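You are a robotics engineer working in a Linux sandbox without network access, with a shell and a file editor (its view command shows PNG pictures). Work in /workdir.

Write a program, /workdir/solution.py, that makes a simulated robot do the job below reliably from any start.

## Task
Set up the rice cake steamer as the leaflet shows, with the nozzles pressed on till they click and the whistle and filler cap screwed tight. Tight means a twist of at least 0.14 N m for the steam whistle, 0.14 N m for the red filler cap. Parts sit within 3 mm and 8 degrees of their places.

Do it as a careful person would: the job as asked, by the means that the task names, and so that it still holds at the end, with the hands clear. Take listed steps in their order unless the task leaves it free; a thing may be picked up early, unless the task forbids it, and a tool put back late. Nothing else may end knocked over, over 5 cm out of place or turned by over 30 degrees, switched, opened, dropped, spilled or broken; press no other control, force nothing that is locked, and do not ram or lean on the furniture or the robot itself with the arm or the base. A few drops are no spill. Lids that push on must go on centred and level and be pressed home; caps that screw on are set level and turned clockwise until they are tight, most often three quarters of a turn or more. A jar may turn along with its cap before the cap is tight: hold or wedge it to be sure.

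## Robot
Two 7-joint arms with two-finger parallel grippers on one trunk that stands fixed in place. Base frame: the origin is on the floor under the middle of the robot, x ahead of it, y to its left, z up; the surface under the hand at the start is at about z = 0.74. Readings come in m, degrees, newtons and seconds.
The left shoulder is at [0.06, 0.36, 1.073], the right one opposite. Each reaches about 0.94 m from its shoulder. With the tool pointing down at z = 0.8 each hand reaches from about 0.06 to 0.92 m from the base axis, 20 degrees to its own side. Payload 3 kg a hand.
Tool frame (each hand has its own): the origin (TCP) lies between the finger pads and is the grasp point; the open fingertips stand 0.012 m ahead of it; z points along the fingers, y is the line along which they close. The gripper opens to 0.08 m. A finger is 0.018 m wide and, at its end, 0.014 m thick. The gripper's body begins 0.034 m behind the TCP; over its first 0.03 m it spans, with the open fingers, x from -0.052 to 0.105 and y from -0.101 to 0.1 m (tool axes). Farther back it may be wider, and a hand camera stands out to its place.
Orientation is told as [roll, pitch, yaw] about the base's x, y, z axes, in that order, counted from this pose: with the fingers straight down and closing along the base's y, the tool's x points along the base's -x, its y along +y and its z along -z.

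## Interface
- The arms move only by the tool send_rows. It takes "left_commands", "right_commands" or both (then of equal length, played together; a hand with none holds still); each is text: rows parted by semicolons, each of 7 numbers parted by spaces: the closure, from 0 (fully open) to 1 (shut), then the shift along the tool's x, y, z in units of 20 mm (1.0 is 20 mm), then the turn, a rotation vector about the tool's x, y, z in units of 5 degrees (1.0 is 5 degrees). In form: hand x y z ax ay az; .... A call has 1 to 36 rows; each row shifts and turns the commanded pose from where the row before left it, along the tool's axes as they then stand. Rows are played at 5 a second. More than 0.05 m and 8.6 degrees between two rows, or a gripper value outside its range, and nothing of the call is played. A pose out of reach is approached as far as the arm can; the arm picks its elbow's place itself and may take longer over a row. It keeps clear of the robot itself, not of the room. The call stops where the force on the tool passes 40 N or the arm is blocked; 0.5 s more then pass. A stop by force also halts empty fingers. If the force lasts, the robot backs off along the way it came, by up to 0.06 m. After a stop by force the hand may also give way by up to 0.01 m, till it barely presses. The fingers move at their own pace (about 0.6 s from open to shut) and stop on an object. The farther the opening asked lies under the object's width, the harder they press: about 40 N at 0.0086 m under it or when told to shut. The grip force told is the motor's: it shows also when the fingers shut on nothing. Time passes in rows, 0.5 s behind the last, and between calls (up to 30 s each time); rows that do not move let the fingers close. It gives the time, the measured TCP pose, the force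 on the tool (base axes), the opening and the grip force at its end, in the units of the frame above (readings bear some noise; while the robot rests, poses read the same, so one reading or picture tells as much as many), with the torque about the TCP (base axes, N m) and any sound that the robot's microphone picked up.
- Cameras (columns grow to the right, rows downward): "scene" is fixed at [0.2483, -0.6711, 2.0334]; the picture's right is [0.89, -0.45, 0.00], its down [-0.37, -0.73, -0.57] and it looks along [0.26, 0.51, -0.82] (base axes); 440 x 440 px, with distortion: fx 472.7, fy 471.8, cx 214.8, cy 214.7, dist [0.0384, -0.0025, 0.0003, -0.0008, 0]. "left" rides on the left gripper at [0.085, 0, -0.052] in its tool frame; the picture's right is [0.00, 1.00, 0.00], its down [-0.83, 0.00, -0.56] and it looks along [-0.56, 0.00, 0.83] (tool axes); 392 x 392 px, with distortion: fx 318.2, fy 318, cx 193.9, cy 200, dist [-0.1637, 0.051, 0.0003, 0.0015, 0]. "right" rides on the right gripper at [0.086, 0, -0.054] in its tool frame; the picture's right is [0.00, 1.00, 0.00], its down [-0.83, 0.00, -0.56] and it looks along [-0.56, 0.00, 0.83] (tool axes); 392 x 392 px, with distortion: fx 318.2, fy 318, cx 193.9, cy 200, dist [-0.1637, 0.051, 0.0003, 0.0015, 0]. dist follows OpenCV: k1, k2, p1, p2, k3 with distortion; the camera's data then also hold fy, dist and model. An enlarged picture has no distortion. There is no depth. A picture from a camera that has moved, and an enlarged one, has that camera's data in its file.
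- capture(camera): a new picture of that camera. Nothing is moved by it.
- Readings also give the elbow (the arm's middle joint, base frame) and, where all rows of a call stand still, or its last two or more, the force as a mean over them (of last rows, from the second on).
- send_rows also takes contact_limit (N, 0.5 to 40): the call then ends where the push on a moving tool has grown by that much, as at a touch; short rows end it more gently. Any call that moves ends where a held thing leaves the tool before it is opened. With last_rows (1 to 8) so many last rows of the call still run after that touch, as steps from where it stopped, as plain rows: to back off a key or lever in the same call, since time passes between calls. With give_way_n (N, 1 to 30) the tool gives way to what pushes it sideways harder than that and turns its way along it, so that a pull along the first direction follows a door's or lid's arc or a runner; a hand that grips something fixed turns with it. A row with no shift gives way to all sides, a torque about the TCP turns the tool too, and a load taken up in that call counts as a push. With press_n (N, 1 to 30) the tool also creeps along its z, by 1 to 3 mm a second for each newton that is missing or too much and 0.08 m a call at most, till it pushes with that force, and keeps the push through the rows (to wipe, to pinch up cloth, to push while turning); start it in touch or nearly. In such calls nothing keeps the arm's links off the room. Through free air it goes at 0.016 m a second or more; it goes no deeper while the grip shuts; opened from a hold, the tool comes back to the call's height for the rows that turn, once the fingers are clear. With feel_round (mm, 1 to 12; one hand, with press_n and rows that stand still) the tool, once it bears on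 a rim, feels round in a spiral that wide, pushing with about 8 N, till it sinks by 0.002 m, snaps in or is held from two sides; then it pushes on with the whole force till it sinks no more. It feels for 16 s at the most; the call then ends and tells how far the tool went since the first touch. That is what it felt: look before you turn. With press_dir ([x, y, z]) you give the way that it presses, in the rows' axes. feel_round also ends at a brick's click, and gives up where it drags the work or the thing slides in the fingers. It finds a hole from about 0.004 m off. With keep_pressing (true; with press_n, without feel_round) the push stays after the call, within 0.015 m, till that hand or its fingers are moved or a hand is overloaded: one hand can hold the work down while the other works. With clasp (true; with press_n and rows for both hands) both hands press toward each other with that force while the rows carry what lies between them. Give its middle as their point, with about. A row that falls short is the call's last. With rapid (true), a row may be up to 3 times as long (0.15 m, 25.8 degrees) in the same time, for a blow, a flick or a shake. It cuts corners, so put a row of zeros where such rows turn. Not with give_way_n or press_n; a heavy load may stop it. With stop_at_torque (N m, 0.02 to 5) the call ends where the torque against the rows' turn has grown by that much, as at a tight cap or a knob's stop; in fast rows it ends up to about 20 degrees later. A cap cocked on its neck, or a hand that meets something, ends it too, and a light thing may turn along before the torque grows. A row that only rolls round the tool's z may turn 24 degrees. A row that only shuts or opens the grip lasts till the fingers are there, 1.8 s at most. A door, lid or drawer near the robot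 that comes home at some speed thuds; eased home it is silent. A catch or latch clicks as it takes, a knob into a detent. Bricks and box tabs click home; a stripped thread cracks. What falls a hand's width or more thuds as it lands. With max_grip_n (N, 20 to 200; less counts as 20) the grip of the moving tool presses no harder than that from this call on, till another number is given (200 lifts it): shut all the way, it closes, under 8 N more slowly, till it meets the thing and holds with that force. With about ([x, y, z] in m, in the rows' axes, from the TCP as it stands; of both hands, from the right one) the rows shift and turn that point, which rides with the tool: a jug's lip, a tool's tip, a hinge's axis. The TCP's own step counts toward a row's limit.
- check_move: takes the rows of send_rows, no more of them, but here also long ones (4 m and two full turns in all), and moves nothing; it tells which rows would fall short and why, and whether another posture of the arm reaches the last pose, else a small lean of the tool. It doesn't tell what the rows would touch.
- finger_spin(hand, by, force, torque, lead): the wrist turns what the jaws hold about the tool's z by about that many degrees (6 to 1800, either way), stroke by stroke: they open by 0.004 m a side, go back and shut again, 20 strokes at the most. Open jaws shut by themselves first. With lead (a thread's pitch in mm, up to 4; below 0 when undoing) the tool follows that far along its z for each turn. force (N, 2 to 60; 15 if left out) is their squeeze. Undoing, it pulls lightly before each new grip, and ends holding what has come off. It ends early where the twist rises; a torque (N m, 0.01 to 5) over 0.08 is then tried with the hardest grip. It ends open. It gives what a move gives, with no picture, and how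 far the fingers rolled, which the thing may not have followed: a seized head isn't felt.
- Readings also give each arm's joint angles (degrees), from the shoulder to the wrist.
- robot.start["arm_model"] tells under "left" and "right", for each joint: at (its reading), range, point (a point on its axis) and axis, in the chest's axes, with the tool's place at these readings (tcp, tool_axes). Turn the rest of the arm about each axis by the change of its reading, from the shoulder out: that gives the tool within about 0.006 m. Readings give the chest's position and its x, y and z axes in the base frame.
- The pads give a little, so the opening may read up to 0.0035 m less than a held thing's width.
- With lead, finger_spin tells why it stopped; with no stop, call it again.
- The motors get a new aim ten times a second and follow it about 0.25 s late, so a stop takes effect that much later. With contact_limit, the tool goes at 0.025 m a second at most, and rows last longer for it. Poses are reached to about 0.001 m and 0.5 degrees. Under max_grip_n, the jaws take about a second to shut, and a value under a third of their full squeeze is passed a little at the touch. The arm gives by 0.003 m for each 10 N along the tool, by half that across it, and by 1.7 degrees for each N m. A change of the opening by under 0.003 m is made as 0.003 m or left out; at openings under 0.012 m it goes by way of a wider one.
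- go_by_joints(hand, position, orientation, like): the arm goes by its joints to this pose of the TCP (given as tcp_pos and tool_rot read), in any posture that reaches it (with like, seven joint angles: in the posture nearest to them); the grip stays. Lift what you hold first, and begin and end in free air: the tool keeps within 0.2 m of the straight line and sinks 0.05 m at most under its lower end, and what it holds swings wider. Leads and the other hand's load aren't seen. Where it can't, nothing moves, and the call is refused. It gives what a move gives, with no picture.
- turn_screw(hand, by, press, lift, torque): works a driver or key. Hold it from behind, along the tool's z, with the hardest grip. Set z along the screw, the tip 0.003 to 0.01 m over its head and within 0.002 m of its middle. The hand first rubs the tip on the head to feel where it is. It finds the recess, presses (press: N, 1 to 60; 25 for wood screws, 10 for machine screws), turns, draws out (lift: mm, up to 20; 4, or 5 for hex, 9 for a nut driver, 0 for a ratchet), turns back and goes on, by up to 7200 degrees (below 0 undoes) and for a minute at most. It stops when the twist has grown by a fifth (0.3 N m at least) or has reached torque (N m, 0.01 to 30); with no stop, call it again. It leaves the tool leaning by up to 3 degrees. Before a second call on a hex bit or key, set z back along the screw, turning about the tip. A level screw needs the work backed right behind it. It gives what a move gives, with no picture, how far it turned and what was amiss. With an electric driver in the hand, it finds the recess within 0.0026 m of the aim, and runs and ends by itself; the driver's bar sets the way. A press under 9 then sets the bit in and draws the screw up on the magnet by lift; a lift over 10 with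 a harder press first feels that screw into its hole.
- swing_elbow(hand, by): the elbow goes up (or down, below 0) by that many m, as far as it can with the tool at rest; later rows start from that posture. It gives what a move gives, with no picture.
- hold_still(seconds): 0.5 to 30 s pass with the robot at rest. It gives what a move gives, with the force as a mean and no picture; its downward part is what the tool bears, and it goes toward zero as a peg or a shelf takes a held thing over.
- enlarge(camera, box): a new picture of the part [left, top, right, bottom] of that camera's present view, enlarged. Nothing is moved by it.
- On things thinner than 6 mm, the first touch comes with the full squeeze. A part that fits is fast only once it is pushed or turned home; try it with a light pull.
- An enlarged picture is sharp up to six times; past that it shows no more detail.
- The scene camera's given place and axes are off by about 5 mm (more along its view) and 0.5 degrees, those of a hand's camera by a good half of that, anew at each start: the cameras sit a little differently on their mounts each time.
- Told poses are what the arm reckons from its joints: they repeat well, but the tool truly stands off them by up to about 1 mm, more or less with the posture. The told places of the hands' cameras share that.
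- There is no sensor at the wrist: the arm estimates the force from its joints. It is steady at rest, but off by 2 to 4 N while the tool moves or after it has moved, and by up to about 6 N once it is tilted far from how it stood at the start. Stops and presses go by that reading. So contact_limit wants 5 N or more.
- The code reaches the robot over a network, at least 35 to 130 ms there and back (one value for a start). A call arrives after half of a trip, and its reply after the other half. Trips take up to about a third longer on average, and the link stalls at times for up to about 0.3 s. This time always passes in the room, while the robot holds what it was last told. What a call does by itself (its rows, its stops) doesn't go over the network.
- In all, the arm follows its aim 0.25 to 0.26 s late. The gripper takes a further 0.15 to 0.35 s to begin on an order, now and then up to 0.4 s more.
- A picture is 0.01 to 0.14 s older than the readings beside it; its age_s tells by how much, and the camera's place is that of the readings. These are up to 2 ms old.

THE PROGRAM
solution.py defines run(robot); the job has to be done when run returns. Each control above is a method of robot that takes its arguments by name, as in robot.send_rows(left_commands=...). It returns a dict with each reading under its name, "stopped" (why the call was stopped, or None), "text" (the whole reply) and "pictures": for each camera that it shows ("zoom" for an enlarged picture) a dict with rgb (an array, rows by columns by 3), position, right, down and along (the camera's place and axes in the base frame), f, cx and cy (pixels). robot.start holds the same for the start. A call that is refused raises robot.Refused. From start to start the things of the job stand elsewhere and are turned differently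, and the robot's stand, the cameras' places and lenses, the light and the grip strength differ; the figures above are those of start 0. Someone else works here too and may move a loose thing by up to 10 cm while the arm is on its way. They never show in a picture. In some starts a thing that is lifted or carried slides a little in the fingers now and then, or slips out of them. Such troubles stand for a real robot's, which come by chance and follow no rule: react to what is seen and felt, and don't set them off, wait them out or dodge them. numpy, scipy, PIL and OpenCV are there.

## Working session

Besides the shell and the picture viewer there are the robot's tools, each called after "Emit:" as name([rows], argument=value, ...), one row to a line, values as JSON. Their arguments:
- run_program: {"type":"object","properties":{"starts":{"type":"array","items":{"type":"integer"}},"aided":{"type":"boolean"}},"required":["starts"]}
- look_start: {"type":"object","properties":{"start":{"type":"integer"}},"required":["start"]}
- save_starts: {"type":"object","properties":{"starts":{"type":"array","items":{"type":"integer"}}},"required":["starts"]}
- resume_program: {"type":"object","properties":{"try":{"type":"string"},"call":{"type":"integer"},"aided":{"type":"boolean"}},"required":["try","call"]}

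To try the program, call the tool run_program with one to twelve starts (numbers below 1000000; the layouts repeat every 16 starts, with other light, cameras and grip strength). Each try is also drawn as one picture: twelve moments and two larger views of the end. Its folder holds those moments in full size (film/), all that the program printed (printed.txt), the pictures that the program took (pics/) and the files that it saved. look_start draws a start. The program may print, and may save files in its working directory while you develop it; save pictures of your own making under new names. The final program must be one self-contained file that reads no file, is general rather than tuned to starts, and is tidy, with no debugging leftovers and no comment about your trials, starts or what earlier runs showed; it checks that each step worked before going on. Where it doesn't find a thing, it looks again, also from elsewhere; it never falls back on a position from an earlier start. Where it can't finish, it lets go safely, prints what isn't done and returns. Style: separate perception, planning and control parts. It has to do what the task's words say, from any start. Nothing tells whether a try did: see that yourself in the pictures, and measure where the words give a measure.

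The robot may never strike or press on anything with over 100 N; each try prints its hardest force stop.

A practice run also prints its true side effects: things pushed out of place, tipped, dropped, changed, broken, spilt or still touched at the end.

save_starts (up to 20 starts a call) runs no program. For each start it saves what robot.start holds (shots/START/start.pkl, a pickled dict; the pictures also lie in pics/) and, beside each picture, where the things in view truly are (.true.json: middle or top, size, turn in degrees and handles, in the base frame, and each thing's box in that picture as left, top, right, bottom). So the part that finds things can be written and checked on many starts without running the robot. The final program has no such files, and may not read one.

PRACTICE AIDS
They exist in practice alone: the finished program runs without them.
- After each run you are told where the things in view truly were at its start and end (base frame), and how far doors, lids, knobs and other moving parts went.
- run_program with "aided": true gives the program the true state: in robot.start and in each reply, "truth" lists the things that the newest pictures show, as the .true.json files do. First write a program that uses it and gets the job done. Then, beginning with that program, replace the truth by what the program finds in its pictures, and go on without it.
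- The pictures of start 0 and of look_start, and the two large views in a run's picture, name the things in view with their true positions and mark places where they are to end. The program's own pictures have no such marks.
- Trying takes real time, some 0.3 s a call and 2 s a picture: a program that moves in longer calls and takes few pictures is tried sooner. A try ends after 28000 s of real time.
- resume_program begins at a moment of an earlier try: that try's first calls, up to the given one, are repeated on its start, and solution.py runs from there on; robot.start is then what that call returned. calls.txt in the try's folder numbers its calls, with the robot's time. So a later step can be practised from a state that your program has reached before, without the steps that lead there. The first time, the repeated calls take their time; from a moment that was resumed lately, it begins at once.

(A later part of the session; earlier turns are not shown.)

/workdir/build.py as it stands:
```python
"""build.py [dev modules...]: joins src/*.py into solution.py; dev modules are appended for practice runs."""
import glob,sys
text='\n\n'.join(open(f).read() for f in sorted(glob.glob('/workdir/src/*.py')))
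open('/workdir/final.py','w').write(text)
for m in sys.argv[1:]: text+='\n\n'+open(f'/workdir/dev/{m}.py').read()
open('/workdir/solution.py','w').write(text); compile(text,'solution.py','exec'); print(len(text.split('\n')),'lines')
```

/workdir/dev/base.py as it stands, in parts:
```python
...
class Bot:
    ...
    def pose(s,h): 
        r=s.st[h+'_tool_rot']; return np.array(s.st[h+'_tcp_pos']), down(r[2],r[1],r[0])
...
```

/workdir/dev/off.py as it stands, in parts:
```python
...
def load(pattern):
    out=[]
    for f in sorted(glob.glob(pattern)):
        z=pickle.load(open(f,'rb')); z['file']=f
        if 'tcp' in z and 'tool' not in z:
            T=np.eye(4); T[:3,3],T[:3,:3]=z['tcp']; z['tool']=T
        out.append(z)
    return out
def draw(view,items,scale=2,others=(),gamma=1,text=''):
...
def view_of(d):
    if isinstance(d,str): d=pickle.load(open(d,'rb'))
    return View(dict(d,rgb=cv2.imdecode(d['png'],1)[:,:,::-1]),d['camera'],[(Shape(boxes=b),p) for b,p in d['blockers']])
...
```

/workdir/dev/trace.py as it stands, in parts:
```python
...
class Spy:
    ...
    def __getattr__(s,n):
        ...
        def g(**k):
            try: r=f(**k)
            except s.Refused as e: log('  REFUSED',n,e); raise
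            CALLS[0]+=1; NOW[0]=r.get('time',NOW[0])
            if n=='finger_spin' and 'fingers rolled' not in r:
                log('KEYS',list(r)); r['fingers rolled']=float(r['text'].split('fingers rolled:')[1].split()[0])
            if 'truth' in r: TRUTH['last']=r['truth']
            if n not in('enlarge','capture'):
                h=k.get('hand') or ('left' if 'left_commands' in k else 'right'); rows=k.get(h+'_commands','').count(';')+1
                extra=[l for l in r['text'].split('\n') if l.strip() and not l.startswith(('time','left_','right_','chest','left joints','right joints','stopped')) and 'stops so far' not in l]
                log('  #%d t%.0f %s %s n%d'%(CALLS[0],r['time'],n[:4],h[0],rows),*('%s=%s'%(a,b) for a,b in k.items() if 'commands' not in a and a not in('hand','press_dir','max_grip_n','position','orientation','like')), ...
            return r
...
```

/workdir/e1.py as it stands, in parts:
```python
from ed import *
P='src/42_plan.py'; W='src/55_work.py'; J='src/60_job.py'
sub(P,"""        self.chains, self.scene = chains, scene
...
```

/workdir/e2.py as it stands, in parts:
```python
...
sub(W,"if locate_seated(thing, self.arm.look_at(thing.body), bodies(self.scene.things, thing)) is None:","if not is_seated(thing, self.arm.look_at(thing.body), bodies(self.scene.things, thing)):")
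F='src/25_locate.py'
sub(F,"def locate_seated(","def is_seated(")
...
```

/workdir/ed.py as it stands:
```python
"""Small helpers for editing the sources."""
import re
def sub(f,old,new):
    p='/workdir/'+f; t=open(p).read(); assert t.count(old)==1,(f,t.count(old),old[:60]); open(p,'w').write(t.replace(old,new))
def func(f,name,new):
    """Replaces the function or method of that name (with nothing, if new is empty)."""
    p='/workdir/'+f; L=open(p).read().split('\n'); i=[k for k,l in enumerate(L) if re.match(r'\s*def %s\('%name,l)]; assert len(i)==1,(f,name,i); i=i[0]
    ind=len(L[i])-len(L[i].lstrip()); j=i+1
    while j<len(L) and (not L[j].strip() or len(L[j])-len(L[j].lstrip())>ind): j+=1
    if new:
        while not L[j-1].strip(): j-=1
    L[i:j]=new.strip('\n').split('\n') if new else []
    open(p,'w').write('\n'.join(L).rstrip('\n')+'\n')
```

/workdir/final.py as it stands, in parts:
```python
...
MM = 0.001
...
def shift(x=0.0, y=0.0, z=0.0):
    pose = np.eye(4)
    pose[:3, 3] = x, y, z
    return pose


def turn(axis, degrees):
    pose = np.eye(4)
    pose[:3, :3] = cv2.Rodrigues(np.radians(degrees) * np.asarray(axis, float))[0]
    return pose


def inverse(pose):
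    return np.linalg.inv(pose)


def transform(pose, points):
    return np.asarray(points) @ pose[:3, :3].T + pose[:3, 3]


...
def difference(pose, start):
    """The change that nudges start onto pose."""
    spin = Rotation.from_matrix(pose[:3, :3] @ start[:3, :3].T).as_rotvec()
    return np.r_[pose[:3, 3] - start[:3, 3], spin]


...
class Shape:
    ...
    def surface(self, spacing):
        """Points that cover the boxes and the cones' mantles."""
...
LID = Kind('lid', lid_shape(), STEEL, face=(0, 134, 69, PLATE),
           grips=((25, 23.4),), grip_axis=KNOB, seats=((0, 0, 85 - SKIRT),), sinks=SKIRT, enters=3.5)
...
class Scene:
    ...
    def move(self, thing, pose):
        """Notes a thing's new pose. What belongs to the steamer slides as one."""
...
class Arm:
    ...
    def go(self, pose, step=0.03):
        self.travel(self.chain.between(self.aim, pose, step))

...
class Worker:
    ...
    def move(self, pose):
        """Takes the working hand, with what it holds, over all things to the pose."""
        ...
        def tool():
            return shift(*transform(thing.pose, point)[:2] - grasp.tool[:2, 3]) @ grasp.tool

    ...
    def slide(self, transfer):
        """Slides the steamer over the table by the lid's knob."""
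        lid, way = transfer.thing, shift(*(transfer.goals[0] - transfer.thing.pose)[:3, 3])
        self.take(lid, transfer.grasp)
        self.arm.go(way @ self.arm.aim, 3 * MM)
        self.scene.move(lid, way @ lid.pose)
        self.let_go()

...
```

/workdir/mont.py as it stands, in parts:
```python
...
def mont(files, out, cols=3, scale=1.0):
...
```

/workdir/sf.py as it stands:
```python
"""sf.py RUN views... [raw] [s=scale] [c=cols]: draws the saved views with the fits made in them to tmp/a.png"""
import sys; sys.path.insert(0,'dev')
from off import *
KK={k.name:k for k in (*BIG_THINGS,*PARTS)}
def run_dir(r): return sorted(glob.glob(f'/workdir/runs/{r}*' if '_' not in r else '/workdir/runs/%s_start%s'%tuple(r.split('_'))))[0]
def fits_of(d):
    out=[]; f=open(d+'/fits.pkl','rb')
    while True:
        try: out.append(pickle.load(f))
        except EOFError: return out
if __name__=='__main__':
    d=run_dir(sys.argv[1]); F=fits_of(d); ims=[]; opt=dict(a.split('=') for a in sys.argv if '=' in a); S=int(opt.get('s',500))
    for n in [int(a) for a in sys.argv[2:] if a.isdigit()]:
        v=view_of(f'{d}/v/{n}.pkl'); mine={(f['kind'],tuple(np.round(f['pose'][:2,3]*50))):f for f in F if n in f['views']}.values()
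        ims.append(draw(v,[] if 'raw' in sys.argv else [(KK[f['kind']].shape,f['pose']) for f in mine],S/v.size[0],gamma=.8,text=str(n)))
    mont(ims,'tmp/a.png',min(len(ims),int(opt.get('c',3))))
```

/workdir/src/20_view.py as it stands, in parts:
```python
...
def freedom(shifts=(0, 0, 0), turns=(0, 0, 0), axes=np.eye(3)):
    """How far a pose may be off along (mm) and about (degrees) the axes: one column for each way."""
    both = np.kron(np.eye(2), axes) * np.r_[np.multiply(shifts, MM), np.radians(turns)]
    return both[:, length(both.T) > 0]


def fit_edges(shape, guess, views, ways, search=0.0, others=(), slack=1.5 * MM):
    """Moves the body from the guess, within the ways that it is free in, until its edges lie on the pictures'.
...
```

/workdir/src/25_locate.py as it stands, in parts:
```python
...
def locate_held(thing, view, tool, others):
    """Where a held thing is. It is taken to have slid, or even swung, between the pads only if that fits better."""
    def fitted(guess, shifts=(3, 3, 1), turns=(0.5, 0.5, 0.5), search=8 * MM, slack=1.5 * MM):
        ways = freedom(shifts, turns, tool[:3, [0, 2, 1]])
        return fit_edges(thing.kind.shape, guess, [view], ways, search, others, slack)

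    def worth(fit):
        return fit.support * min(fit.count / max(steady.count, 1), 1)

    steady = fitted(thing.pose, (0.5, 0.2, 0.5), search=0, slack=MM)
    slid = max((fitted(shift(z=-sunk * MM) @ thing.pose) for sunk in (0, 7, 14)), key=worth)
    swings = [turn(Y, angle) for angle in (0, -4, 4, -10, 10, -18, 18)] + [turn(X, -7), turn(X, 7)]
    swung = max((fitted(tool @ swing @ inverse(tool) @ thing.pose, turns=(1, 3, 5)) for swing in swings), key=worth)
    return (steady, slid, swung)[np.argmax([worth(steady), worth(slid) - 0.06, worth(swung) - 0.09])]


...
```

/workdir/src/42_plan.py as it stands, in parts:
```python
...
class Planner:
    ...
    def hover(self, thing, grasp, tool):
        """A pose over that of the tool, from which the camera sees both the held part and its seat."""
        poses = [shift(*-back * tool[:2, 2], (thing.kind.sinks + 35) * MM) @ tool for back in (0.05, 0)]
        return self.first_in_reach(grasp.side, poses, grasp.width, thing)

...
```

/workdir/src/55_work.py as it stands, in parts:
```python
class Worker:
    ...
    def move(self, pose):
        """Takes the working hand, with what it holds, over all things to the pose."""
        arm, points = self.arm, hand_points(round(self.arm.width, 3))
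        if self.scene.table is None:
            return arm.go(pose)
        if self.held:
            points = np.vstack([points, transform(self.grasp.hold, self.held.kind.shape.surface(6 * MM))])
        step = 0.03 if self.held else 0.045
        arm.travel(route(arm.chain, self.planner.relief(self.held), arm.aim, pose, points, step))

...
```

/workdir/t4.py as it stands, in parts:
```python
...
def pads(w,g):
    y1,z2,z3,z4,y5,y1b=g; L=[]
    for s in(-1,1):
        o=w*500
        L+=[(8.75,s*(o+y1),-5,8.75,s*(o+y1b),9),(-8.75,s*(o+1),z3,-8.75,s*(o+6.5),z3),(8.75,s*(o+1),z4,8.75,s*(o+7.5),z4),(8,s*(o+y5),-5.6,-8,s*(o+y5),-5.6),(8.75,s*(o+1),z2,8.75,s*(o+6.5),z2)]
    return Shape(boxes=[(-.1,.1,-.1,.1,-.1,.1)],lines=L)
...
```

```bash
cd /workdir && export OMP_NUM_THREADS=1 OPENBLAS_NUM_THREADS=1 && sed -i "s/'right joints','stopped'))/'right joints','stopped')) and 'stops so far' not in l/" dev/trace.py && cat > t37.py <<'E'
from sf import *
d=run_dir('030_72'); ims=[]
for f in fits_of(d):
    if f['fn']=='locate_held' and f['kind']=='lid' and f['views'][0] in (16,17):
        raw=pickle.load(open(f'{d}/v/{f["views"][0]}.pkl','rb')); v=view_of(raw); tool=raw['tool']; others=[(KK[k].shape,p) for k,p in f['others']]
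        res=[]; t0=time.process_time()
        for a in np.arange(-4,25,2.):
            fit=fit_edges(LID.shape,tool@turn(Y,a)@inverse(tool)@f['guess'],[v],freedom((3,3,1),(1,3,5),tool[:3,[0,2,1]]),8*MM,others,1.5*MM)
            dd=difference(inverse(tool)@fit.pose,inverse(tool)@f['guess']); res.append((fit.support,fit)); print(a,'%.2f'%fit.support,fit.count,(dd[:3]*1e3).round(1),np.degrees(dd[3:]).round(1))
        print(time.process_time()-t0)
        ims.append(draw(v,[(LID.shape,max(res,key=lambda r:r[0])[1].pose)],600/v.size[0],text=str(f['views'])))
mont(ims,'tmp/a.png',2)
E
python3 t37.py; grep -n "def fit_edges" -A48 src/20_view.py
```

```text
-4.0 0.14 106 [-11.2   0.1  -4.8] [-0.2 -7.1 -0.2]
-2.0 0.17 105 [-8.8 -0.  -4.3] [ 0.6 -3.9  0.4]
0.0 0.18 103 [-4.5  0.2 -3.1] [-0.   2.7  0.1]
2.0 0.16 101 [-4.6 -0.3 -3.4] [0.3 2.1 0.5]
4.0 0.20 89 [ 0.4 -0.9 -5.7] [-0.1  3.  -0.9]
6.0 0.22 117 [-2.  -0.7 -2.5] [-0.6  6.2  0.6]
8.0 0.31 137 [ 9.  -0.2 -0.2] [-0.7  7.8  0.6]
10.0 0.28 141 [ 1.9  0.1 -2.7] [-0.2 10.   0. ]
12.0 0.19 116 [ 2.   0.6 -7.6] [ 0.3 12.1  0.7]
14.0 0.31 190 [10.4  0.4  8.9] [-1.  14.1  0.7]
16.0 0.32 171 [10.4 -0.   1.1] [-2.1 17.2  0.3]
18.0 0.20 124 [ 1.4 -0.6  0.2] [-0.7 18.2 -0.3]
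20.0 0.34 190 [ 3.  -0.6  2.7] [-0.2 20.2 -0.3]
22.0 0.39 163 [12.  -0.  -4.6] [-0.1 21.9  0.7]
24.0 0.33 141 [10.  -0.4 -7.4] [-0.7 23.9  0.4]
0.743830117
-4.0 0.38 107 [ 3.6 -0.2  0.1] [-0.  -2.3  0.2]
-2.0 0.40 95 [ 4.  -1.2 -3.6] [ 1.2 -1.4  0.6]
0.0 0.35 99 [ 3.9 -0.5 -0.1] [ 0.1 -1.2  0.5]
2.0 0.35 89 [ 4.3 -0.6 -2.5] [0.5 2.5 0.4]
4.0 0.48 119 [ 6.  -0.3  0.7] [-0.2  7.5 -0.4]
6.0 0.82 146 [ 7.9 -0.   0.7] [-0.1  8.3 -0.9]
8.0 0.80 143 [ 7.9 -0.1  0.5] [-0.1  8.4 -1. ]
10.0 0.50 155 [-2.1 -0.9  1. ] [-0.1 10.  -2.1]
12.0 0.45 128 [11.  -0.3 -1.9] [ 0.4 10.7 -0.9]
14.0 0.33 147 [10.8  0.5  2.3] [-0.6 14.9 -0.7]
16.0 0.43 132 [13.8 -0.1 -2.8] [-0.1 16.3 -0.7]
18.0 0.44 109 [13.2 -0.2 -7. ] [-0.2 17.6 -0.8]
20.0 0.38 114 [16.9 -0.1 -8.7] [-0.  20.7 -0.6]
22.0 0.35 108 [10.8  1.  -7.3] [-0.2 20.3 -0.3]
24.0 0.28 104 [  6.8   0.  -10.9] [ 1.  23.7 -1. ]
0.7961850339999998
163:def fit_edges(shape, guess, views, ways, search=0.0, others=(), slack=1.5 * MM):
164-    """Moves the body from the guess, within the ways that it is free in, until its edges lie on the pictures'.
165-
166-    With search, it first tries all shifts up to that size along the first two ways.
167-    """
168-    def traced(pose):
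169-        return [t for t in (Trace(shape, pose, view, others) for view in views) if len(t.points) > 3]
170-
171-    def posed(amounts):
172-        return nudged(guess @ shift(*shape.middle), ways @ amounts) @ shift(*-shape.middle)
173-
174-    amounts = np.zeros(ways.shape[1])
175-    traces = traced(guess)
176-    if search and traces:
177-        steps = np.linspace(-search, search, 2 * int(np.clip(search / (0.5 * MM), 3, 15)) + 1)
178-        grid = np.array(list(itertools.product(steps, steps))) / length(ways.T[:2])
179-        scores = sum(t.shift_scores(guess, grid @ ways[:3, :2].T, steps[1] - steps[0]) for t in traces)
180-        amounts[:2] = grid[scores.argmax()]
181-        traces = traced(posed(amounts))
182-    if not traces:
183-        return Fit(guess)
184-    for width in slack * np.array([1, 1, 0.7, 0.5, 0.35, 0.3]):
185-        pose = posed(amounts)
186-        tried = [posed(amounts + 1e-3 * step) for step in np.eye(len(amounts))]
187-        normal, pull = np.eye(len(amounts)), -amounts
188-        for trace in traces:
189-            offsets, contrast = trace.matches(pose, width)
190-            pixels, normals = trace.pixels(pose), trace.normals(pose)
191-            slopes = np.array([np.einsum('ij,ij->i', trace.pixels(p) - pixels, normals) for p in tried]).T * 1e3
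192-            tolerance = max(0.5 * width / trace.pixel, 0.7)
193-            noise = max(0.3 * MM / trace.pixel, 1.0)
194-            weights = np.tanh((contrast / 4) ** 2) / (1 + (offsets / tolerance) ** 2) / noise ** 2
195-            normal = normal + slopes.T @ (weights[:, None] * slopes)
196-            pull = pull + slopes.T @ (weights * offsets)
197-        amounts = amounts + np.linalg.solve(normal, pull)
198-    pose, hits = posed(amounts), []
199-    for trace in traces:
200-        offsets, contrast = trace.matches(pose, 0.5 * MM)
201-        hits.extend((contrast > 0) & (np.abs(offsets) < max(0.45 * MM / trace.pixel, 1.0)))
202-    return Fit(pose, float(np.mean(hits)), len(hits))
```

View /workdir/tmp/a.png

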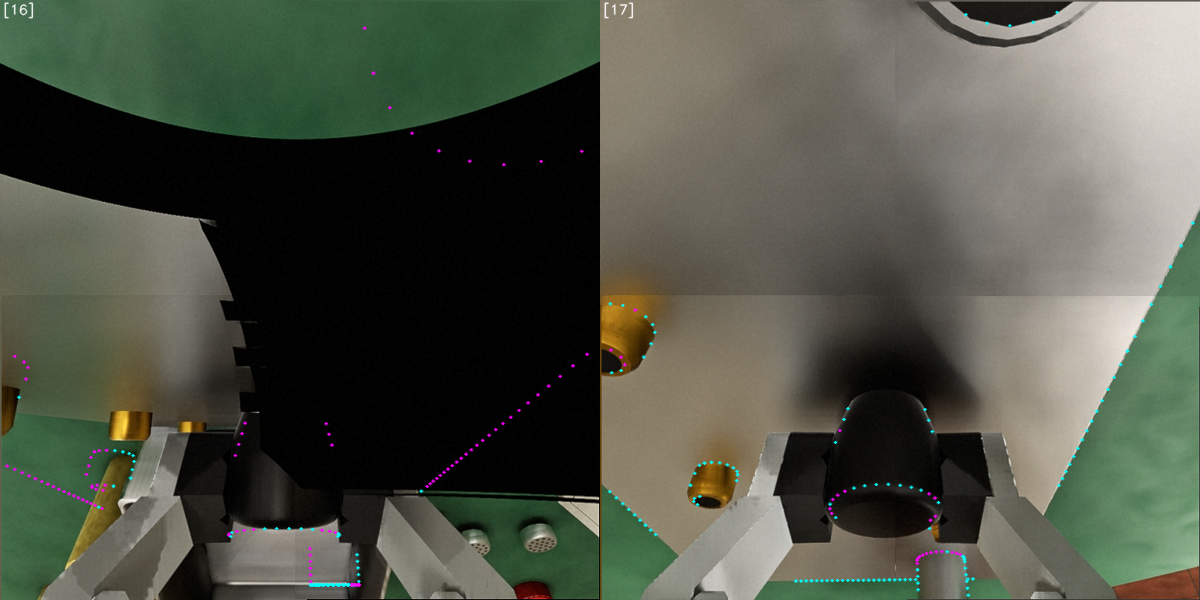

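```bash
cd /workdir && python3 - <<'E'
from ed import *
sub('src/55_work.py','''        """Takes the working hand, with what it holds, over all things to the pose."""''','''        """Takes the working hand over all things to the pose, with room for what it holds to swing between the pads."""''')
sub('src/55_work.py','''            points = np.vstack([points, transform(self.grasp.hold, self.held.kind.shape.surface(6 * MM))])
''','''            load = transform(self.grasp.hold, self.held.kind.shape.surface(6 * MM))
            points = np.vstack([points, *(transform(turn(Y, swing), load) for swing in (-35, 0, 35))])
''')
sub('src/42_plan.py','''        poses = [shift(*-back * tool[:2, 2], (thing.kind.sinks + 35) * MM) @ tool for back in (0.05, 0)]
''','''        height = (thing.kind.sinks + (85 if thing.kind is LID else 35)) * MM
        poses = [shift(*-back * tool[:2, 2], height) @ tool for back in (0.05, 0)]
''')
sub('src/25_locate.py','''    swings = [turn(Y, angle) for angle in (0, -4, 4, -10, 10, -18, 18)] + [turn(X, -7), turn(X, 7)]
''','''    angles = range(-18, 19, 2) if thing.kind is LID else (0, -4, 4, -10, 10, -18, 18)
    swings = [turn(Y, angle) for angle in angles] + [turn(X, -7), turn(X, 7)]
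''')
E
awk 'length>120' src/*.py; python3 build.py trace; grep -n "stops so far" dev/trace.py | cut -c1-250; grep -E "TROUBLE" -B8 runs/030_start94/log.txt | head -10 | cut -c1-190; for s in 72 73 76 77 79 91 94; do grep -cE "seated review True" runs/030_start$s/log.txt; done | xargs
```

```text
2307 lines
22:                extra=[l for l in r['text'].split('\n') if l.strip() and not l.startswith(('time','left_','right_','chest','left joints','right joints','stopped')) and 'stops so far' not in l]
    locate whistle [44, 45] s0.91 n386 [-0.2 -0.5 -0.4](-0.4 0.3 -0.2)
  #258 t459 send l n2 contact_limit=8 [780.4 440.0 757.2] [-0.1, -26.0, -107.7] F [-0.1, 1.7, 0.3] w35.8/0 
  #259 t461 send l n2 [780.4 440.0 757.1] [-0.1, -25.9, -107.7] F [0.2, 1.8, 0.2] w14.0/35 
  #260 t463 send l n5 [780.4 439.8 787.2] [-0.1, -25.9, -107.7] F [0.0, 0.6, -0.6] w14.0/35 
    locate_held whistle [46] s0.93 n109 [-0.4 0.2 -0.0](-0.1 -0.3 -0.2)
  #262 t468 send l n22 [495.6 63.2 917.1] [0.3, 70.9, -114.5] F [0.5, 1.8, 3.9] w14.0/35 
    locate_held whistle [47] s0.93 n111 [-0.1 0.1 -0.1](-0.1 -0.2 -0.2)
    locate lid [47] s0.46 n79 [5.1 0.6 0.6](0.1 0.3 0.0)
TROUBLE do the lid is not where it was
--
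13 5 5 5 5 5 5
```

```bash
cd /workdir && python3 - <<'E'
from ed import *
sub('src/55_work.py','''        self.arm.go(way @ self.arm.aim, 3 * MM)
        self.scene.move(lid, way @ lid.pose)
''','''        before = self.arm.pose
        self.arm.go(way @ self.arm.aim, 3 * MM)
        self.scene.move(lid, shift(*(self.arm.pose - before)[:2, 3]) @ lid.pose)
''')
E
python3 build.py trace; awk 'length>120' final.py; grep -n "swing in (-35" solution.py
```

```text
2308 lines
1763:            points = np.vstack([points, *(transform(turn(Y, swing), load) for swing in (-35, 0, 35))])
```

Emit:
run_program(starts=[80,81,82,83,84,85,86,88])

```text
start 80: the program ran to its end; ended at 977 s after 660 calls; force stops 0; side effects: none; picture: runs/031_start80/film.png
truly, at the start (base frame, m): steamer boiler middle [0.535, 0.176, 0.782], turned -2.0 degrees; steamer lid middle [0.755, 0.415, 0.76], turned -90.0 degrees; cake strainer middle [0.495, -0.131, 0.748], turned -65.0 degrees; bamboo mould middle [0.811, -0.265, 0.776], turned -147.0 degrees; cake strainer middle [0.592, -0.286, 0.748], turned 9.0 degrees; bamboo mould middle [0.456, -0.299, 0.776], turned -53.0 degrees; cake strainer middle [0.591, 0.013, 0.748], turned -149.0 degrees; bamboo mould middle [0.442, -0.379, 0.776], turned -153.0 degrees; cake strainer middle [0.59, -0.338, 0.748], turned 70.0 degrees; bamboo mould middle [0.743, -0.235, 0.776], turned -5.0 degrees; cake pusher middle [0.653, -0.283, 0.803], turned -93.0 degrees; steam nozzle middle [0.572, 0.414, 0.749], turned -160.0 degrees; steam nozzle middle [0.783, 0.63, 0.749], turned 122.0 degrees; steam nozzle middle [0.641, 0.516, 0.749], turned 113.0 degrees; steam nozzle middle [0.499, 0.581, 0.749], turned -122.0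 degrees; steam whistle middle [0.75, -0.132, 0.75], turned 114.0 degrees
truly, at the end (base frame, m): steamer boiler middle [0.536, 0.176, 0.782], turned -2.0 degrees; steamer lid middle [0.536, 0.176, 0.837], turned 178.0 degrees; bamboo mould middle [0.567, 0.207, 0.868], turned -151.0 degrees; bamboo mould middle [0.507, 0.21, 0.868], turned -134.0 degrees; bamboo mould middle [0.447, 0.213, 0.868], turned -170.0 degrees; bamboo mould middle [0.626, 0.205, 0.868], turned 173.0 degrees; cake pusher middle [0.426, 0.144, 0.887], turned -18.0 degrees; steam nozzle middle [0.567, 0.207, 0.838], turned -40.0 degrees; steam nozzle middle [0.447, 0.212, 0.838], turned -90.0 degrees; steam nozzle middle [0.627, 0.205, 0.837], turned 124.0 degrees; steam nozzle middle [0.507, 0.209, 0.837], turned -78.0 degrees; steam whistle middle [0.48, 0.144, 0.858], turned -78.0 degrees
Trouble with the mould: the mould is not where it was.
The steamer is set up.

start 81: the program ran to its end; ended at 1122 s after 793 calls; force stops 0; side effects: none; picture: runs/031_start81/film.png
truly, at the start (base frame, m): steamer boiler middle [0.731, 0.186, 0.782], turned -70.0 degrees; steamer lid middle [0.841, 0.576, 0.76], turned -177.0 degrees; cake strainer middle [0.871, -0.134, 0.748], turned 83.0 degrees; bamboo mould middle [0.432, 0.071, 0.776], turned -131.0 degrees; cake strainer middle [0.66, -0.066, 0.748], turned 6.0 degrees; bamboo mould middle [0.556, -0.219, 0.776], turned -159.0 degrees; cake strainer middle [0.525, 0.07, 0.748], turned -53.0 degrees; bamboo mould middle [0.647, -0.172, 0.776], turned -170.0 degrees; cake strainer middle [0.791, -0.209, 0.748], turned -134.0 degrees; bamboo mould middle [0.85, -0.057, 0.776], turned -145.0 degrees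; cake pusher middle [0.718, -0.254, 0.803], turned -92.0 degrees; steam nozzle middle [0.863, 0.398, 0.749], turned 77.0 degrees; steam nozzle middle [0.48, 0.365, 0.749], turned 165.0 degrees; steam nozzle middle [0.514, 0.266, 0.749], turned -172.0 degrees; steam nozzle middle [0.537, 0.536, 0.749], turned 14.0 degrees; steam whistle middle [0.577, -0.103, 0.75], turned -47.0 degrees
truly, at the end (base frame, m): steamer boiler middle [0.731, 0.186, 0.782], turned -71.0 degrees; steamer lid middle [0.73, 0.186, 0.837], turned -71.0 degrees; bamboo mould middle [0.669, 0.26, 0.868], turned -36.0 degrees; cake strainer middle [0.69, 0.204, 0.848], turned -35.0 degrees; bamboo mould middle [0.709, 0.147, 0.868], turned -142.0 degrees; cake strainer middle [0.67, 0.26, 0.848], turned 146.0 degrees; bamboo mould middle [0.689, 0.204, 0.868], turned -151.0 degrees; cake strainer middle [0.709, 0.147, 0.848], turned -100.0 degrees; bamboo mould middle [0.728, 0.09, 0.868], turned -85.0 degrees; cake pusher middle [0.799, 0.096, 0.887], turned -132.0 degrees; steam nozzle middle [0.73, 0.09, 0.838], turned 65.0 degrees; steam nozzle middle [0.71, 0.147, 0.837], turned -26.0 degrees; steam nozzle middle [0.69, 0.204, 0.837], turned 162.0 degrees; steam nozzle middle [0.67, 0.26, 0.837], turned -28.0 degrees; steam whistle middle [0.78, 0.145, 0.858], turned 157.0 degrees; red filler cap middle [0.731, 0.282, 0.835], turned 71.0 degrees
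Trouble with the lid: the left arm did not get through (stopped in row 4 (left hand): the held thing left the tool; the commanded pose is now the measured one).
Trouble with the filler cap: the filler cap is not where it was.
The steamer is set up.

start 82: the program ran to its end; ended at 1536 s after 1065 calls; force stops 0; side effects: none; picture: runs/031_start82/film.png
truly, at the start (base frame, m): steamer boiler middle [0.585, 0.186, 0.782], turned 92.0 degrees; steamer lid middle [0.699, 0.574, 0.76], turned 149.0 degrees; cake strainer middle [0.839, -0.309, 0.748], turned -36.0 degrees; bamboo mould middle [0.75, 0.043, 0.776], turned -86.0 degrees; cake strainer middle [0.565, -0.228, 0.748], turned -171.0 degrees; bamboo mould middle [0.715, -0.31, 0.776], turned -92.0 degrees; cake strainer middle [0.73, 0.099, 0.748], turned 30.0 degrees; bamboo mould middle [0.397, 0.044, 0.776], turned 115.0 degrees; cake strainer middle [0.488, -0.07, 0.748], turned 27.0 degrees; bamboo mould middle [0.915, -0.277, 0.776], turned -28.0 degrees; cake pusher middle [0.608, -0.23, 0.803], turned -83.0 degrees; steam nozzle middle [0.344, 0.247, 0.749], turned -27.0 degrees; steam nozzle middle [0.718, 0.295, 0.749], turned 27.0 degrees; steam nozzle middle [0.498, 0.387, 0.749], turned 84.0 degrees; steam nozzle middle [0.436, 0.252, 0.749], turned 39.0 degrees; steam whistle middle [0.66, -0.145, 0.75], turned -47.0 degrees
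truly, at the end (base frame, m): steamer boiler middle [0.585, 0.187, 0.782], turned 92.0 degrees; steamer lid middle [0.584, 0.186, 0.837], turned 92.0 degrees; bamboo mould middle [0.612, 0.276, 0.868], turned 107.0 degrees; bamboo mould middle [0.618, 0.097, 0.868], turned 74.0 degrees; cake strainer middle [0.614, 0.216, 0.849], turned 83.0 degrees; bamboo mould middle [0.616, 0.157, 0.868], turned 131.0 degrees; bamboo mould middle [0.614, 0.216, 0.868], turned 107.0 degrees; cake pusher middle [0.543, 0.292, 0.887], turned 97.0 degrees; steam nozzle middle [0.619, 0.097, 0.837], turned -57.0 degrees; steam nozzle middle [0.615, 0.217, 0.838], turned -122.0 degrees; steam nozzle middle [0.613, 0.277, 0.838], turned 11.0 degrees; steam nozzle middle [0.617, 0.157, 0.837], turned 26.0 degrees; steam whistle middle [0.548, 0.239, 0.858], turned -179.0 degrees; red filler cap middle [0.554, 0.095, 0.835], turned 121.0 degrees
Trouble with the mould: the left arm did not get through (stopped in row 4 (left hand): the held thing left the tool; the commanded pose is now the measured one).
Trouble with the mould: the right arm did not get through (stopped in row 4 (right hand): the held thing left the tool; the commanded pose is now the measured one).
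Trouble with the mould: the right arm did not get through (stopped in row 4 (right hand): the held thing left the tool; the commanded pose is now the measured one).
Trouble with the pusher: the pusher does not sit where it should.
The steamer is set up.

start 83: the program ran to its end; ended at 1087 s after 652 calls; force stops 0; side effects: none; picture: runs/031_start83/film.png
truly, at the start (base frame, m): steamer boiler middle [0.55, 0.242, 0.782], turned 31.0 degrees; steamer lid middle [0.724, 0.599, 0.76], turned 86.0 degrees; cake strainer middle [0.52, -0.096, 0.748], turned -62.0 degrees; bamboo mould middle [0.596, 0.044, 0.776], turned -151.0 degrees; cake strainer middle [0.618, -0.105, 0.748], turned -72.0 degrees; bamboo mould middle [0.463, -0.031, 0.776], turned -175.0 degrees; cake strainer middle [0.786, -0.25, 0.748], turned 77.0 degrees; bamboo mould middle [0.564, -0.212, 0.776], turned 109.0 degrees; cake strainer middle [0.508, 0.072, 0.748], turned -117.0 degrees; bamboo mould middle [0.718, -0.341, 0.776], turned -26.0 degrees; cake pusher middle [0.67, -0.215, 0.803], turned -90.0 degrees; steam nozzle middle [0.583, 0.449, 0.749], turned 164.0 degrees; steam nozzle middle [0.464, 0.56, 0.749], turned -134.0 degrees; steam nozzle middle [0.505, 0.457, 0.749], turned 23.0 degrees; steam nozzle middle [0.549, 0.534, 0.749], turned 74.0 degrees; steam whistle middle [0.817, 0.094, 0.75], turned 97.0 degrees
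truly, at the end (base frame, m): steamer boiler middle [0.547, 0.239, 0.782], turned 31.0 degrees; steamer lid middle [0.546, 0.239, 0.837], turned -149.0 degrees; bamboo mould middle [0.606, 0.312, 0.868], turned 164.0 degrees; bamboo mould middle [0.555, 0.281, 0.868], turned -26.0 degrees; bamboo mould middle [0.451, 0.22, 0.868], turned -120.0 degrees; cake strainer middle [0.452, 0.22, 0.849], turned -178.0 degrees; bamboo mould middle [0.504, 0.251, 0.868], turned -90.0 degrees; cake pusher middle [0.472, 0.152, 0.887], turned 31.0 degrees; steam nozzle middle [0.452, 0.22, 0.838], turned 135.0 degrees; steam nozzle middle [0.504, 0.251, 0.837], turned 47.0 degrees; steam nozzle middle [0.556, 0.282, 0.837], turned 164.0 degrees; steam nozzle middle [0.607, 0.312, 0.837], turned -120.0 degrees; steam whistle middle [0.516, 0.181, 0.858], turned -36.0 degrees; red filler cap middle [0.64, 0.256, 0.835], turned -88.0 degrees
Trouble with the nozzle: the nozzle is not where it was.
The steamer is set up.

start 84: the program ran to its end; ended at 1434 s after 1013 calls; force stops 1, the hardest at 112 N; side effects: none; picture: runs/031_start84/film.png
truly, at the start (base frame, m): steamer boiler middle [0.519, -0.042, 0.782], turned 158.0 degrees; steamer lid middle [0.845, 0.401, 0.76], turned -65.0 degrees; cake strainer middle [0.628, -0.512, 0.748], turned -72.0 degrees; bamboo mould middle [0.753, -0.116, 0.776], turned -172.0 degrees; cake strainer middle [0.731, -0.424, 0.748], turned -89.0 degrees; bamboo mould middle [0.554, -0.41, 0.776], turned -59.0 degrees; cake strainer middle [0.853, -0.298, 0.748], turned -95.0 degrees; bamboo mould middle [0.762, -0.479, 0.776], turned -153.0 degrees; cake strainer middle [0.746, -0.202, 0.748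], turned 6.0 degrees; bamboo mould middle [0.531, -0.274, 0.776], turned -80.0 degrees; cake pusher middle [0.654, -0.408, 0.803], turned -94.0 degrees; steam nozzle middle [0.797, 0.023, 0.749], turned -29.0 degrees; steam nozzle middle [0.67, 0.226, 0.749], turned -175.0 degrees; steam nozzle middle [0.591, 0.421, 0.749], turned -9.0 degrees; steam nozzle middle [0.41, 0.291, 0.749], turned 46.0 degrees; steam whistle middle [0.465, -0.192, 0.75], turned -177.0 degrees
truly, at the end (base frame, m): steamer boiler middle [0.483, 0.033, 0.782], turned 157.0 degrees; steamer lid middle [0.483, 0.034, 0.837], turned -23.0 degrees; cake strainer middle [0.387, 0.04, 0.849], turned -20.0 degrees; bamboo mould middle [0.442, 0.017, 0.868], turned 75.0 degrees; cake strainer middle [0.497, -0.007, 0.849], turned 130.0 degrees; bamboo mould middle [0.497, -0.007, 0.868], turned 54.0 degrees; cake strainer middle [0.552, -0.031, 0.849], turned -43.0 degrees; bamboo mould middle [0.387, 0.041, 0.868], turned 127.0 degrees; cake strainer middle [0.442, 0.017, 0.849], turned 162.0 degrees; bamboo mould middle [0.552, -0.031, 0.868], turned -107.0 degrees; cake pusher middle [0.596, 0.024, 0.887], turned -22.0 degrees; steam nozzle middle [0.553, -0.031, 0.838], turned -127.0 degrees; steam nozzle middle [0.387, 0.04, 0.838], turned 162.0 degrees; steam nozzle middle [0.442, 0.016, 0.838], turned -152.0 degrees; steam nozzle middle [0.498, -0.007, 0.838], turned 50.0 degrees; steam whistle middle [0.547, 0.043, 0.858], turned 82.0 degrees
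Trouble with the lid: the lid does not go into its place.
Trouble with the lid: the hand met something over the lid.
Trouble with the lid: the hand met something over the lid.
Trouble with the lid: the hand met something over the lid.
The steamer is set up.

start 85: the program ran to its end; ended at 1365 s after 704 calls; force stops 0; side effects: none; picture: runs/031_start85/film.png
truly, at the start (base frame, m): steamer boiler middle [0.608, 0.193, 0.782], turned -77.0 degrees; steamer lid middle [0.721, 0.623, 0.76], turned 108.0 degrees; cake strainer middle [0.732, -0.146, 0.748], turned -102.0 degrees; bamboo mould middle [0.804, -0.17, 0.776], turned -165.0 degrees; cake strainer middle [0.48, 0.104, 0.748], turned 89.0 degrees; bamboo mould middle [0.4, -0.048, 0.776], turned 171.0 degrees; cake strainer middle [0.745, 0.107, 0.748], turned 118.0 degrees; bamboo mould middle [0.605, -0.074, 0.776], turned -177.0 degrees; cake strainer middle [0.629, -0.243, 0.748], turned 33.0 degrees; bamboo mould middle [0.595, -0.018, 0.776], turned -177.0 degrees; cake pusher middle [0.67, -0.215, 0.803], turned -90.0 degrees; steam nozzle middle [0.707, 0.409, 0.749], turned 28.0 degrees; steam nozzle middle [0.425, 0.179, 0.749], turned -116.0 degrees; steam nozzle middle [0.564, 0.617, 0.749], turned -116.0 degrees; steam nozzle middle [0.543, 0.44, 0.749], turned -30.0 degrees; steam whistle middle [0.745, 0.181, 0.75], turned 169.0 degrees
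truly, at the end (base frame, m): steamer boiler middle [0.61, 0.195, 0.782], turned -78.0 degrees; steamer lid middle [0.609, 0.194, 0.837], turned 102.0 degrees; bamboo mould middle [0.621, 0.288, 0.868], turned -90.0 degrees; bamboo mould middle [0.633, 0.23, 0.868], turned -116.0 degrees; cake strainer middle [0.622, 0.288, 0.848], turned 71.0 degrees; bamboo mould middle [0.646, 0.17, 0.868], turned -30.0 degrees; bamboo mould middle [0.659, 0.112, 0.868], turned -69.0 degrees; cake pusher middle [0.55, 0.291, 0.887], turned -169.0 degrees; steam nozzle middle [0.66, 0.113, 0.837], turned -169.0 degrees; steam nozzle middle [0.621, 0.288, 0.837], turned 89.0 degrees; steam nozzle middle [0.634, 0.23, 0.837], turned 13.0 degrees; steam whistle middle [0.564, 0.24, 0.858], turned -86.0 degrees; red filler cap middle [0.596, 0.099, 0.835], turned 98.0 degrees
Trouble with the whistle: the fingers did not shut on the whistle as they should.
The steamer is set up.

start 86: the program ran to its end; ended at 913 s after 589 calls; force stops 0; side effects: none; picture: runs/031_start86/film.png
truly, at the start (base frame, m): steamer boiler middle [0.497, 0.022, 0.782], turned -2.0 degrees; steamer lid middle [0.763, 0.305, 0.76], turned -88.0 degrees; cake strainer middle [0.763, -0.184, 0.749], turned -143.0 degrees; bamboo mould middle [0.529, -0.188, 0.776], turned -25.0 degrees; cake strainer middle [0.536, -0.334, 0.748], turned 163.0 degrees; bamboo mould middle [0.576, -0.269, 0.776], turned -172.0 degrees; cake strainer middle [0.534, -0.387, 0.748], turned 80.0 degrees; bamboo mould middle [0.541, -0.116, 0.776], turned -167.0 degrees; cake strainer middle [0.718, -0.412, 0.748], turned 174.0 degrees; bamboo mould middle [0.53, -0.473, 0.776], turned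 17.0 degrees; cake pusher middle [0.67, -0.365, 0.803], turned -90.0 degrees; steam nozzle middle [0.765, 0.089, 0.749], turned 7.0 degrees; steam nozzle middle [0.606, 0.239, 0.749], turned -16.0 degrees; steam nozzle middle [0.453, 0.214, 0.749], turned 3.0 degrees; steam nozzle middle [0.58, 0.497, 0.749], turned -63.0 degrees; steam whistle middle [0.787, -0.244, 0.75], turned 161.0 degrees
truly, at the end (base frame, m): steamer boiler middle [0.497, 0.022, 0.782], turned -2.0 degrees; steamer lid middle [0.496, 0.023, 0.837], turned 178.0 degrees; cake strainer middle [0.407, 0.059, 0.849], turned -157.0 degrees; bamboo mould middle [0.467, 0.057, 0.868], turned -66.0 degrees; bamboo mould middle [0.526, 0.053, 0.868], turned 140.0 degrees; bamboo mould middle [0.587, 0.052, 0.868], turned 13.0 degrees; bamboo mould middle [0.407, 0.059, 0.868], turned 44.0 degrees; cake pusher middle [0.386, -0.008, 0.887], turned -98.0 degrees; steam nozzle middle [0.407, 0.058, 0.838], turned -105.0 degrees; steam nozzle middle [0.587, 0.051, 0.837], turned -138.0 degrees; steam nozzle middle [0.527, 0.054, 0.838], turned -165.0 degrees; steam nozzle middle [0.467, 0.056, 0.837], turned -139.0 degrees; steam whistle middle [0.44, -0.009, 0.858], turned -61.0 degrees; red filler cap middle [0.585, -0.014, 0.835], turned 149.0 degrees
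The steamer is set up.

start 88: the program ran to its end; ended at 1284 s after 890 calls; force stops 0; side effects: none; picture: runs/031_start88/film.png
truly, at the start (base frame, m): steamer boiler middle [0.634, 0.158, 0.782], turned -88.0 degrees; steamer lid middle [0.683, 0.53, 0.76], turned -91.0 degrees; cake strainer middle [0.711, -0.273, 0.748], turned -47.0 degrees; bamboo mould middle [0.539, -0.037, 0.776], turned -29.0 degrees; cake strainer middle [0.858, -0.097, 0.748], turned -141.0 degrees; bamboo mould middle [0.795, 0.155, 0.776], turned -23.0 degrees; cake strainer middle [0.639, -0.313, 0.748], turned 159.0 degrees; bamboo mould middle [0.528, -0.182, 0.776], turned -164.0 degrees; cake strainer middle [0.807, -0.108, 0.748], turned 27.0 degrees; bamboo mould middle [0.434, -0.234, 0.776], turned -78.0 degrees; cake pusher middle [0.663, -0.243, 0.803], turned -93.0 degrees; steam nozzle middle [0.507, 0.062, 0.749], turned -100.0 degrees; steam nozzle middle [0.548, 0.391, 0.749], turned 127.0 degrees; steam nozzle middle [0.518, 0.135, 0.749], turned 69.0 degrees; steam nozzle middle [0.404, 0.216, 0.749], turned 82.0 degrees; steam whistle middle [0.765, -0.107, 0.75], turned 72.0 degrees
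truly, at the end (base frame, m): steamer boiler middle [0.634, 0.158, 0.782], turned -88.0 degrees; steamer lid middle [0.633, 0.158, 0.837], turned -88.0 degrees; bamboo mould middle [0.599, 0.247, 0.868], turned 143.0 degrees; cake strainer middle [0.604, 0.067, 0.848], turned -92.0 degrees; bamboo mould middle [0.602, 0.126, 0.868], turned -47.0 degrees; bamboo mould middle [0.599, 0.188, 0.868], turned 53.0 degrees; bamboo mould middle [0.604, 0.066, 0.868], turned -17.0 degrees; cake pusher middle [0.673, 0.052, 0.887], turned -58.0 degrees; steam nozzle middle [0.602, 0.127, 0.837], turned -43.0 degrees; steam nozzle middle [0.598, 0.247, 0.838], turned 117.0 degrees; steam nozzle middle [0.605, 0.067, 0.837], turned 151.0 degrees; steam nozzle middle [0.6, 0.187, 0.837], turned 116.0 degrees; steam whistle middle [0.669, 0.104, 0.858], turned -122.0 degrees; red filler cap middle [0.663, 0.249, 0.835], turned -62.0 degrees
Trouble with the whistle: the whistle does not sit where it should.
Trouble with the whistle: the hand met something over the whistle.
Trouble with the whistle: the whistle is not where it was.
The steamer is set up.
```

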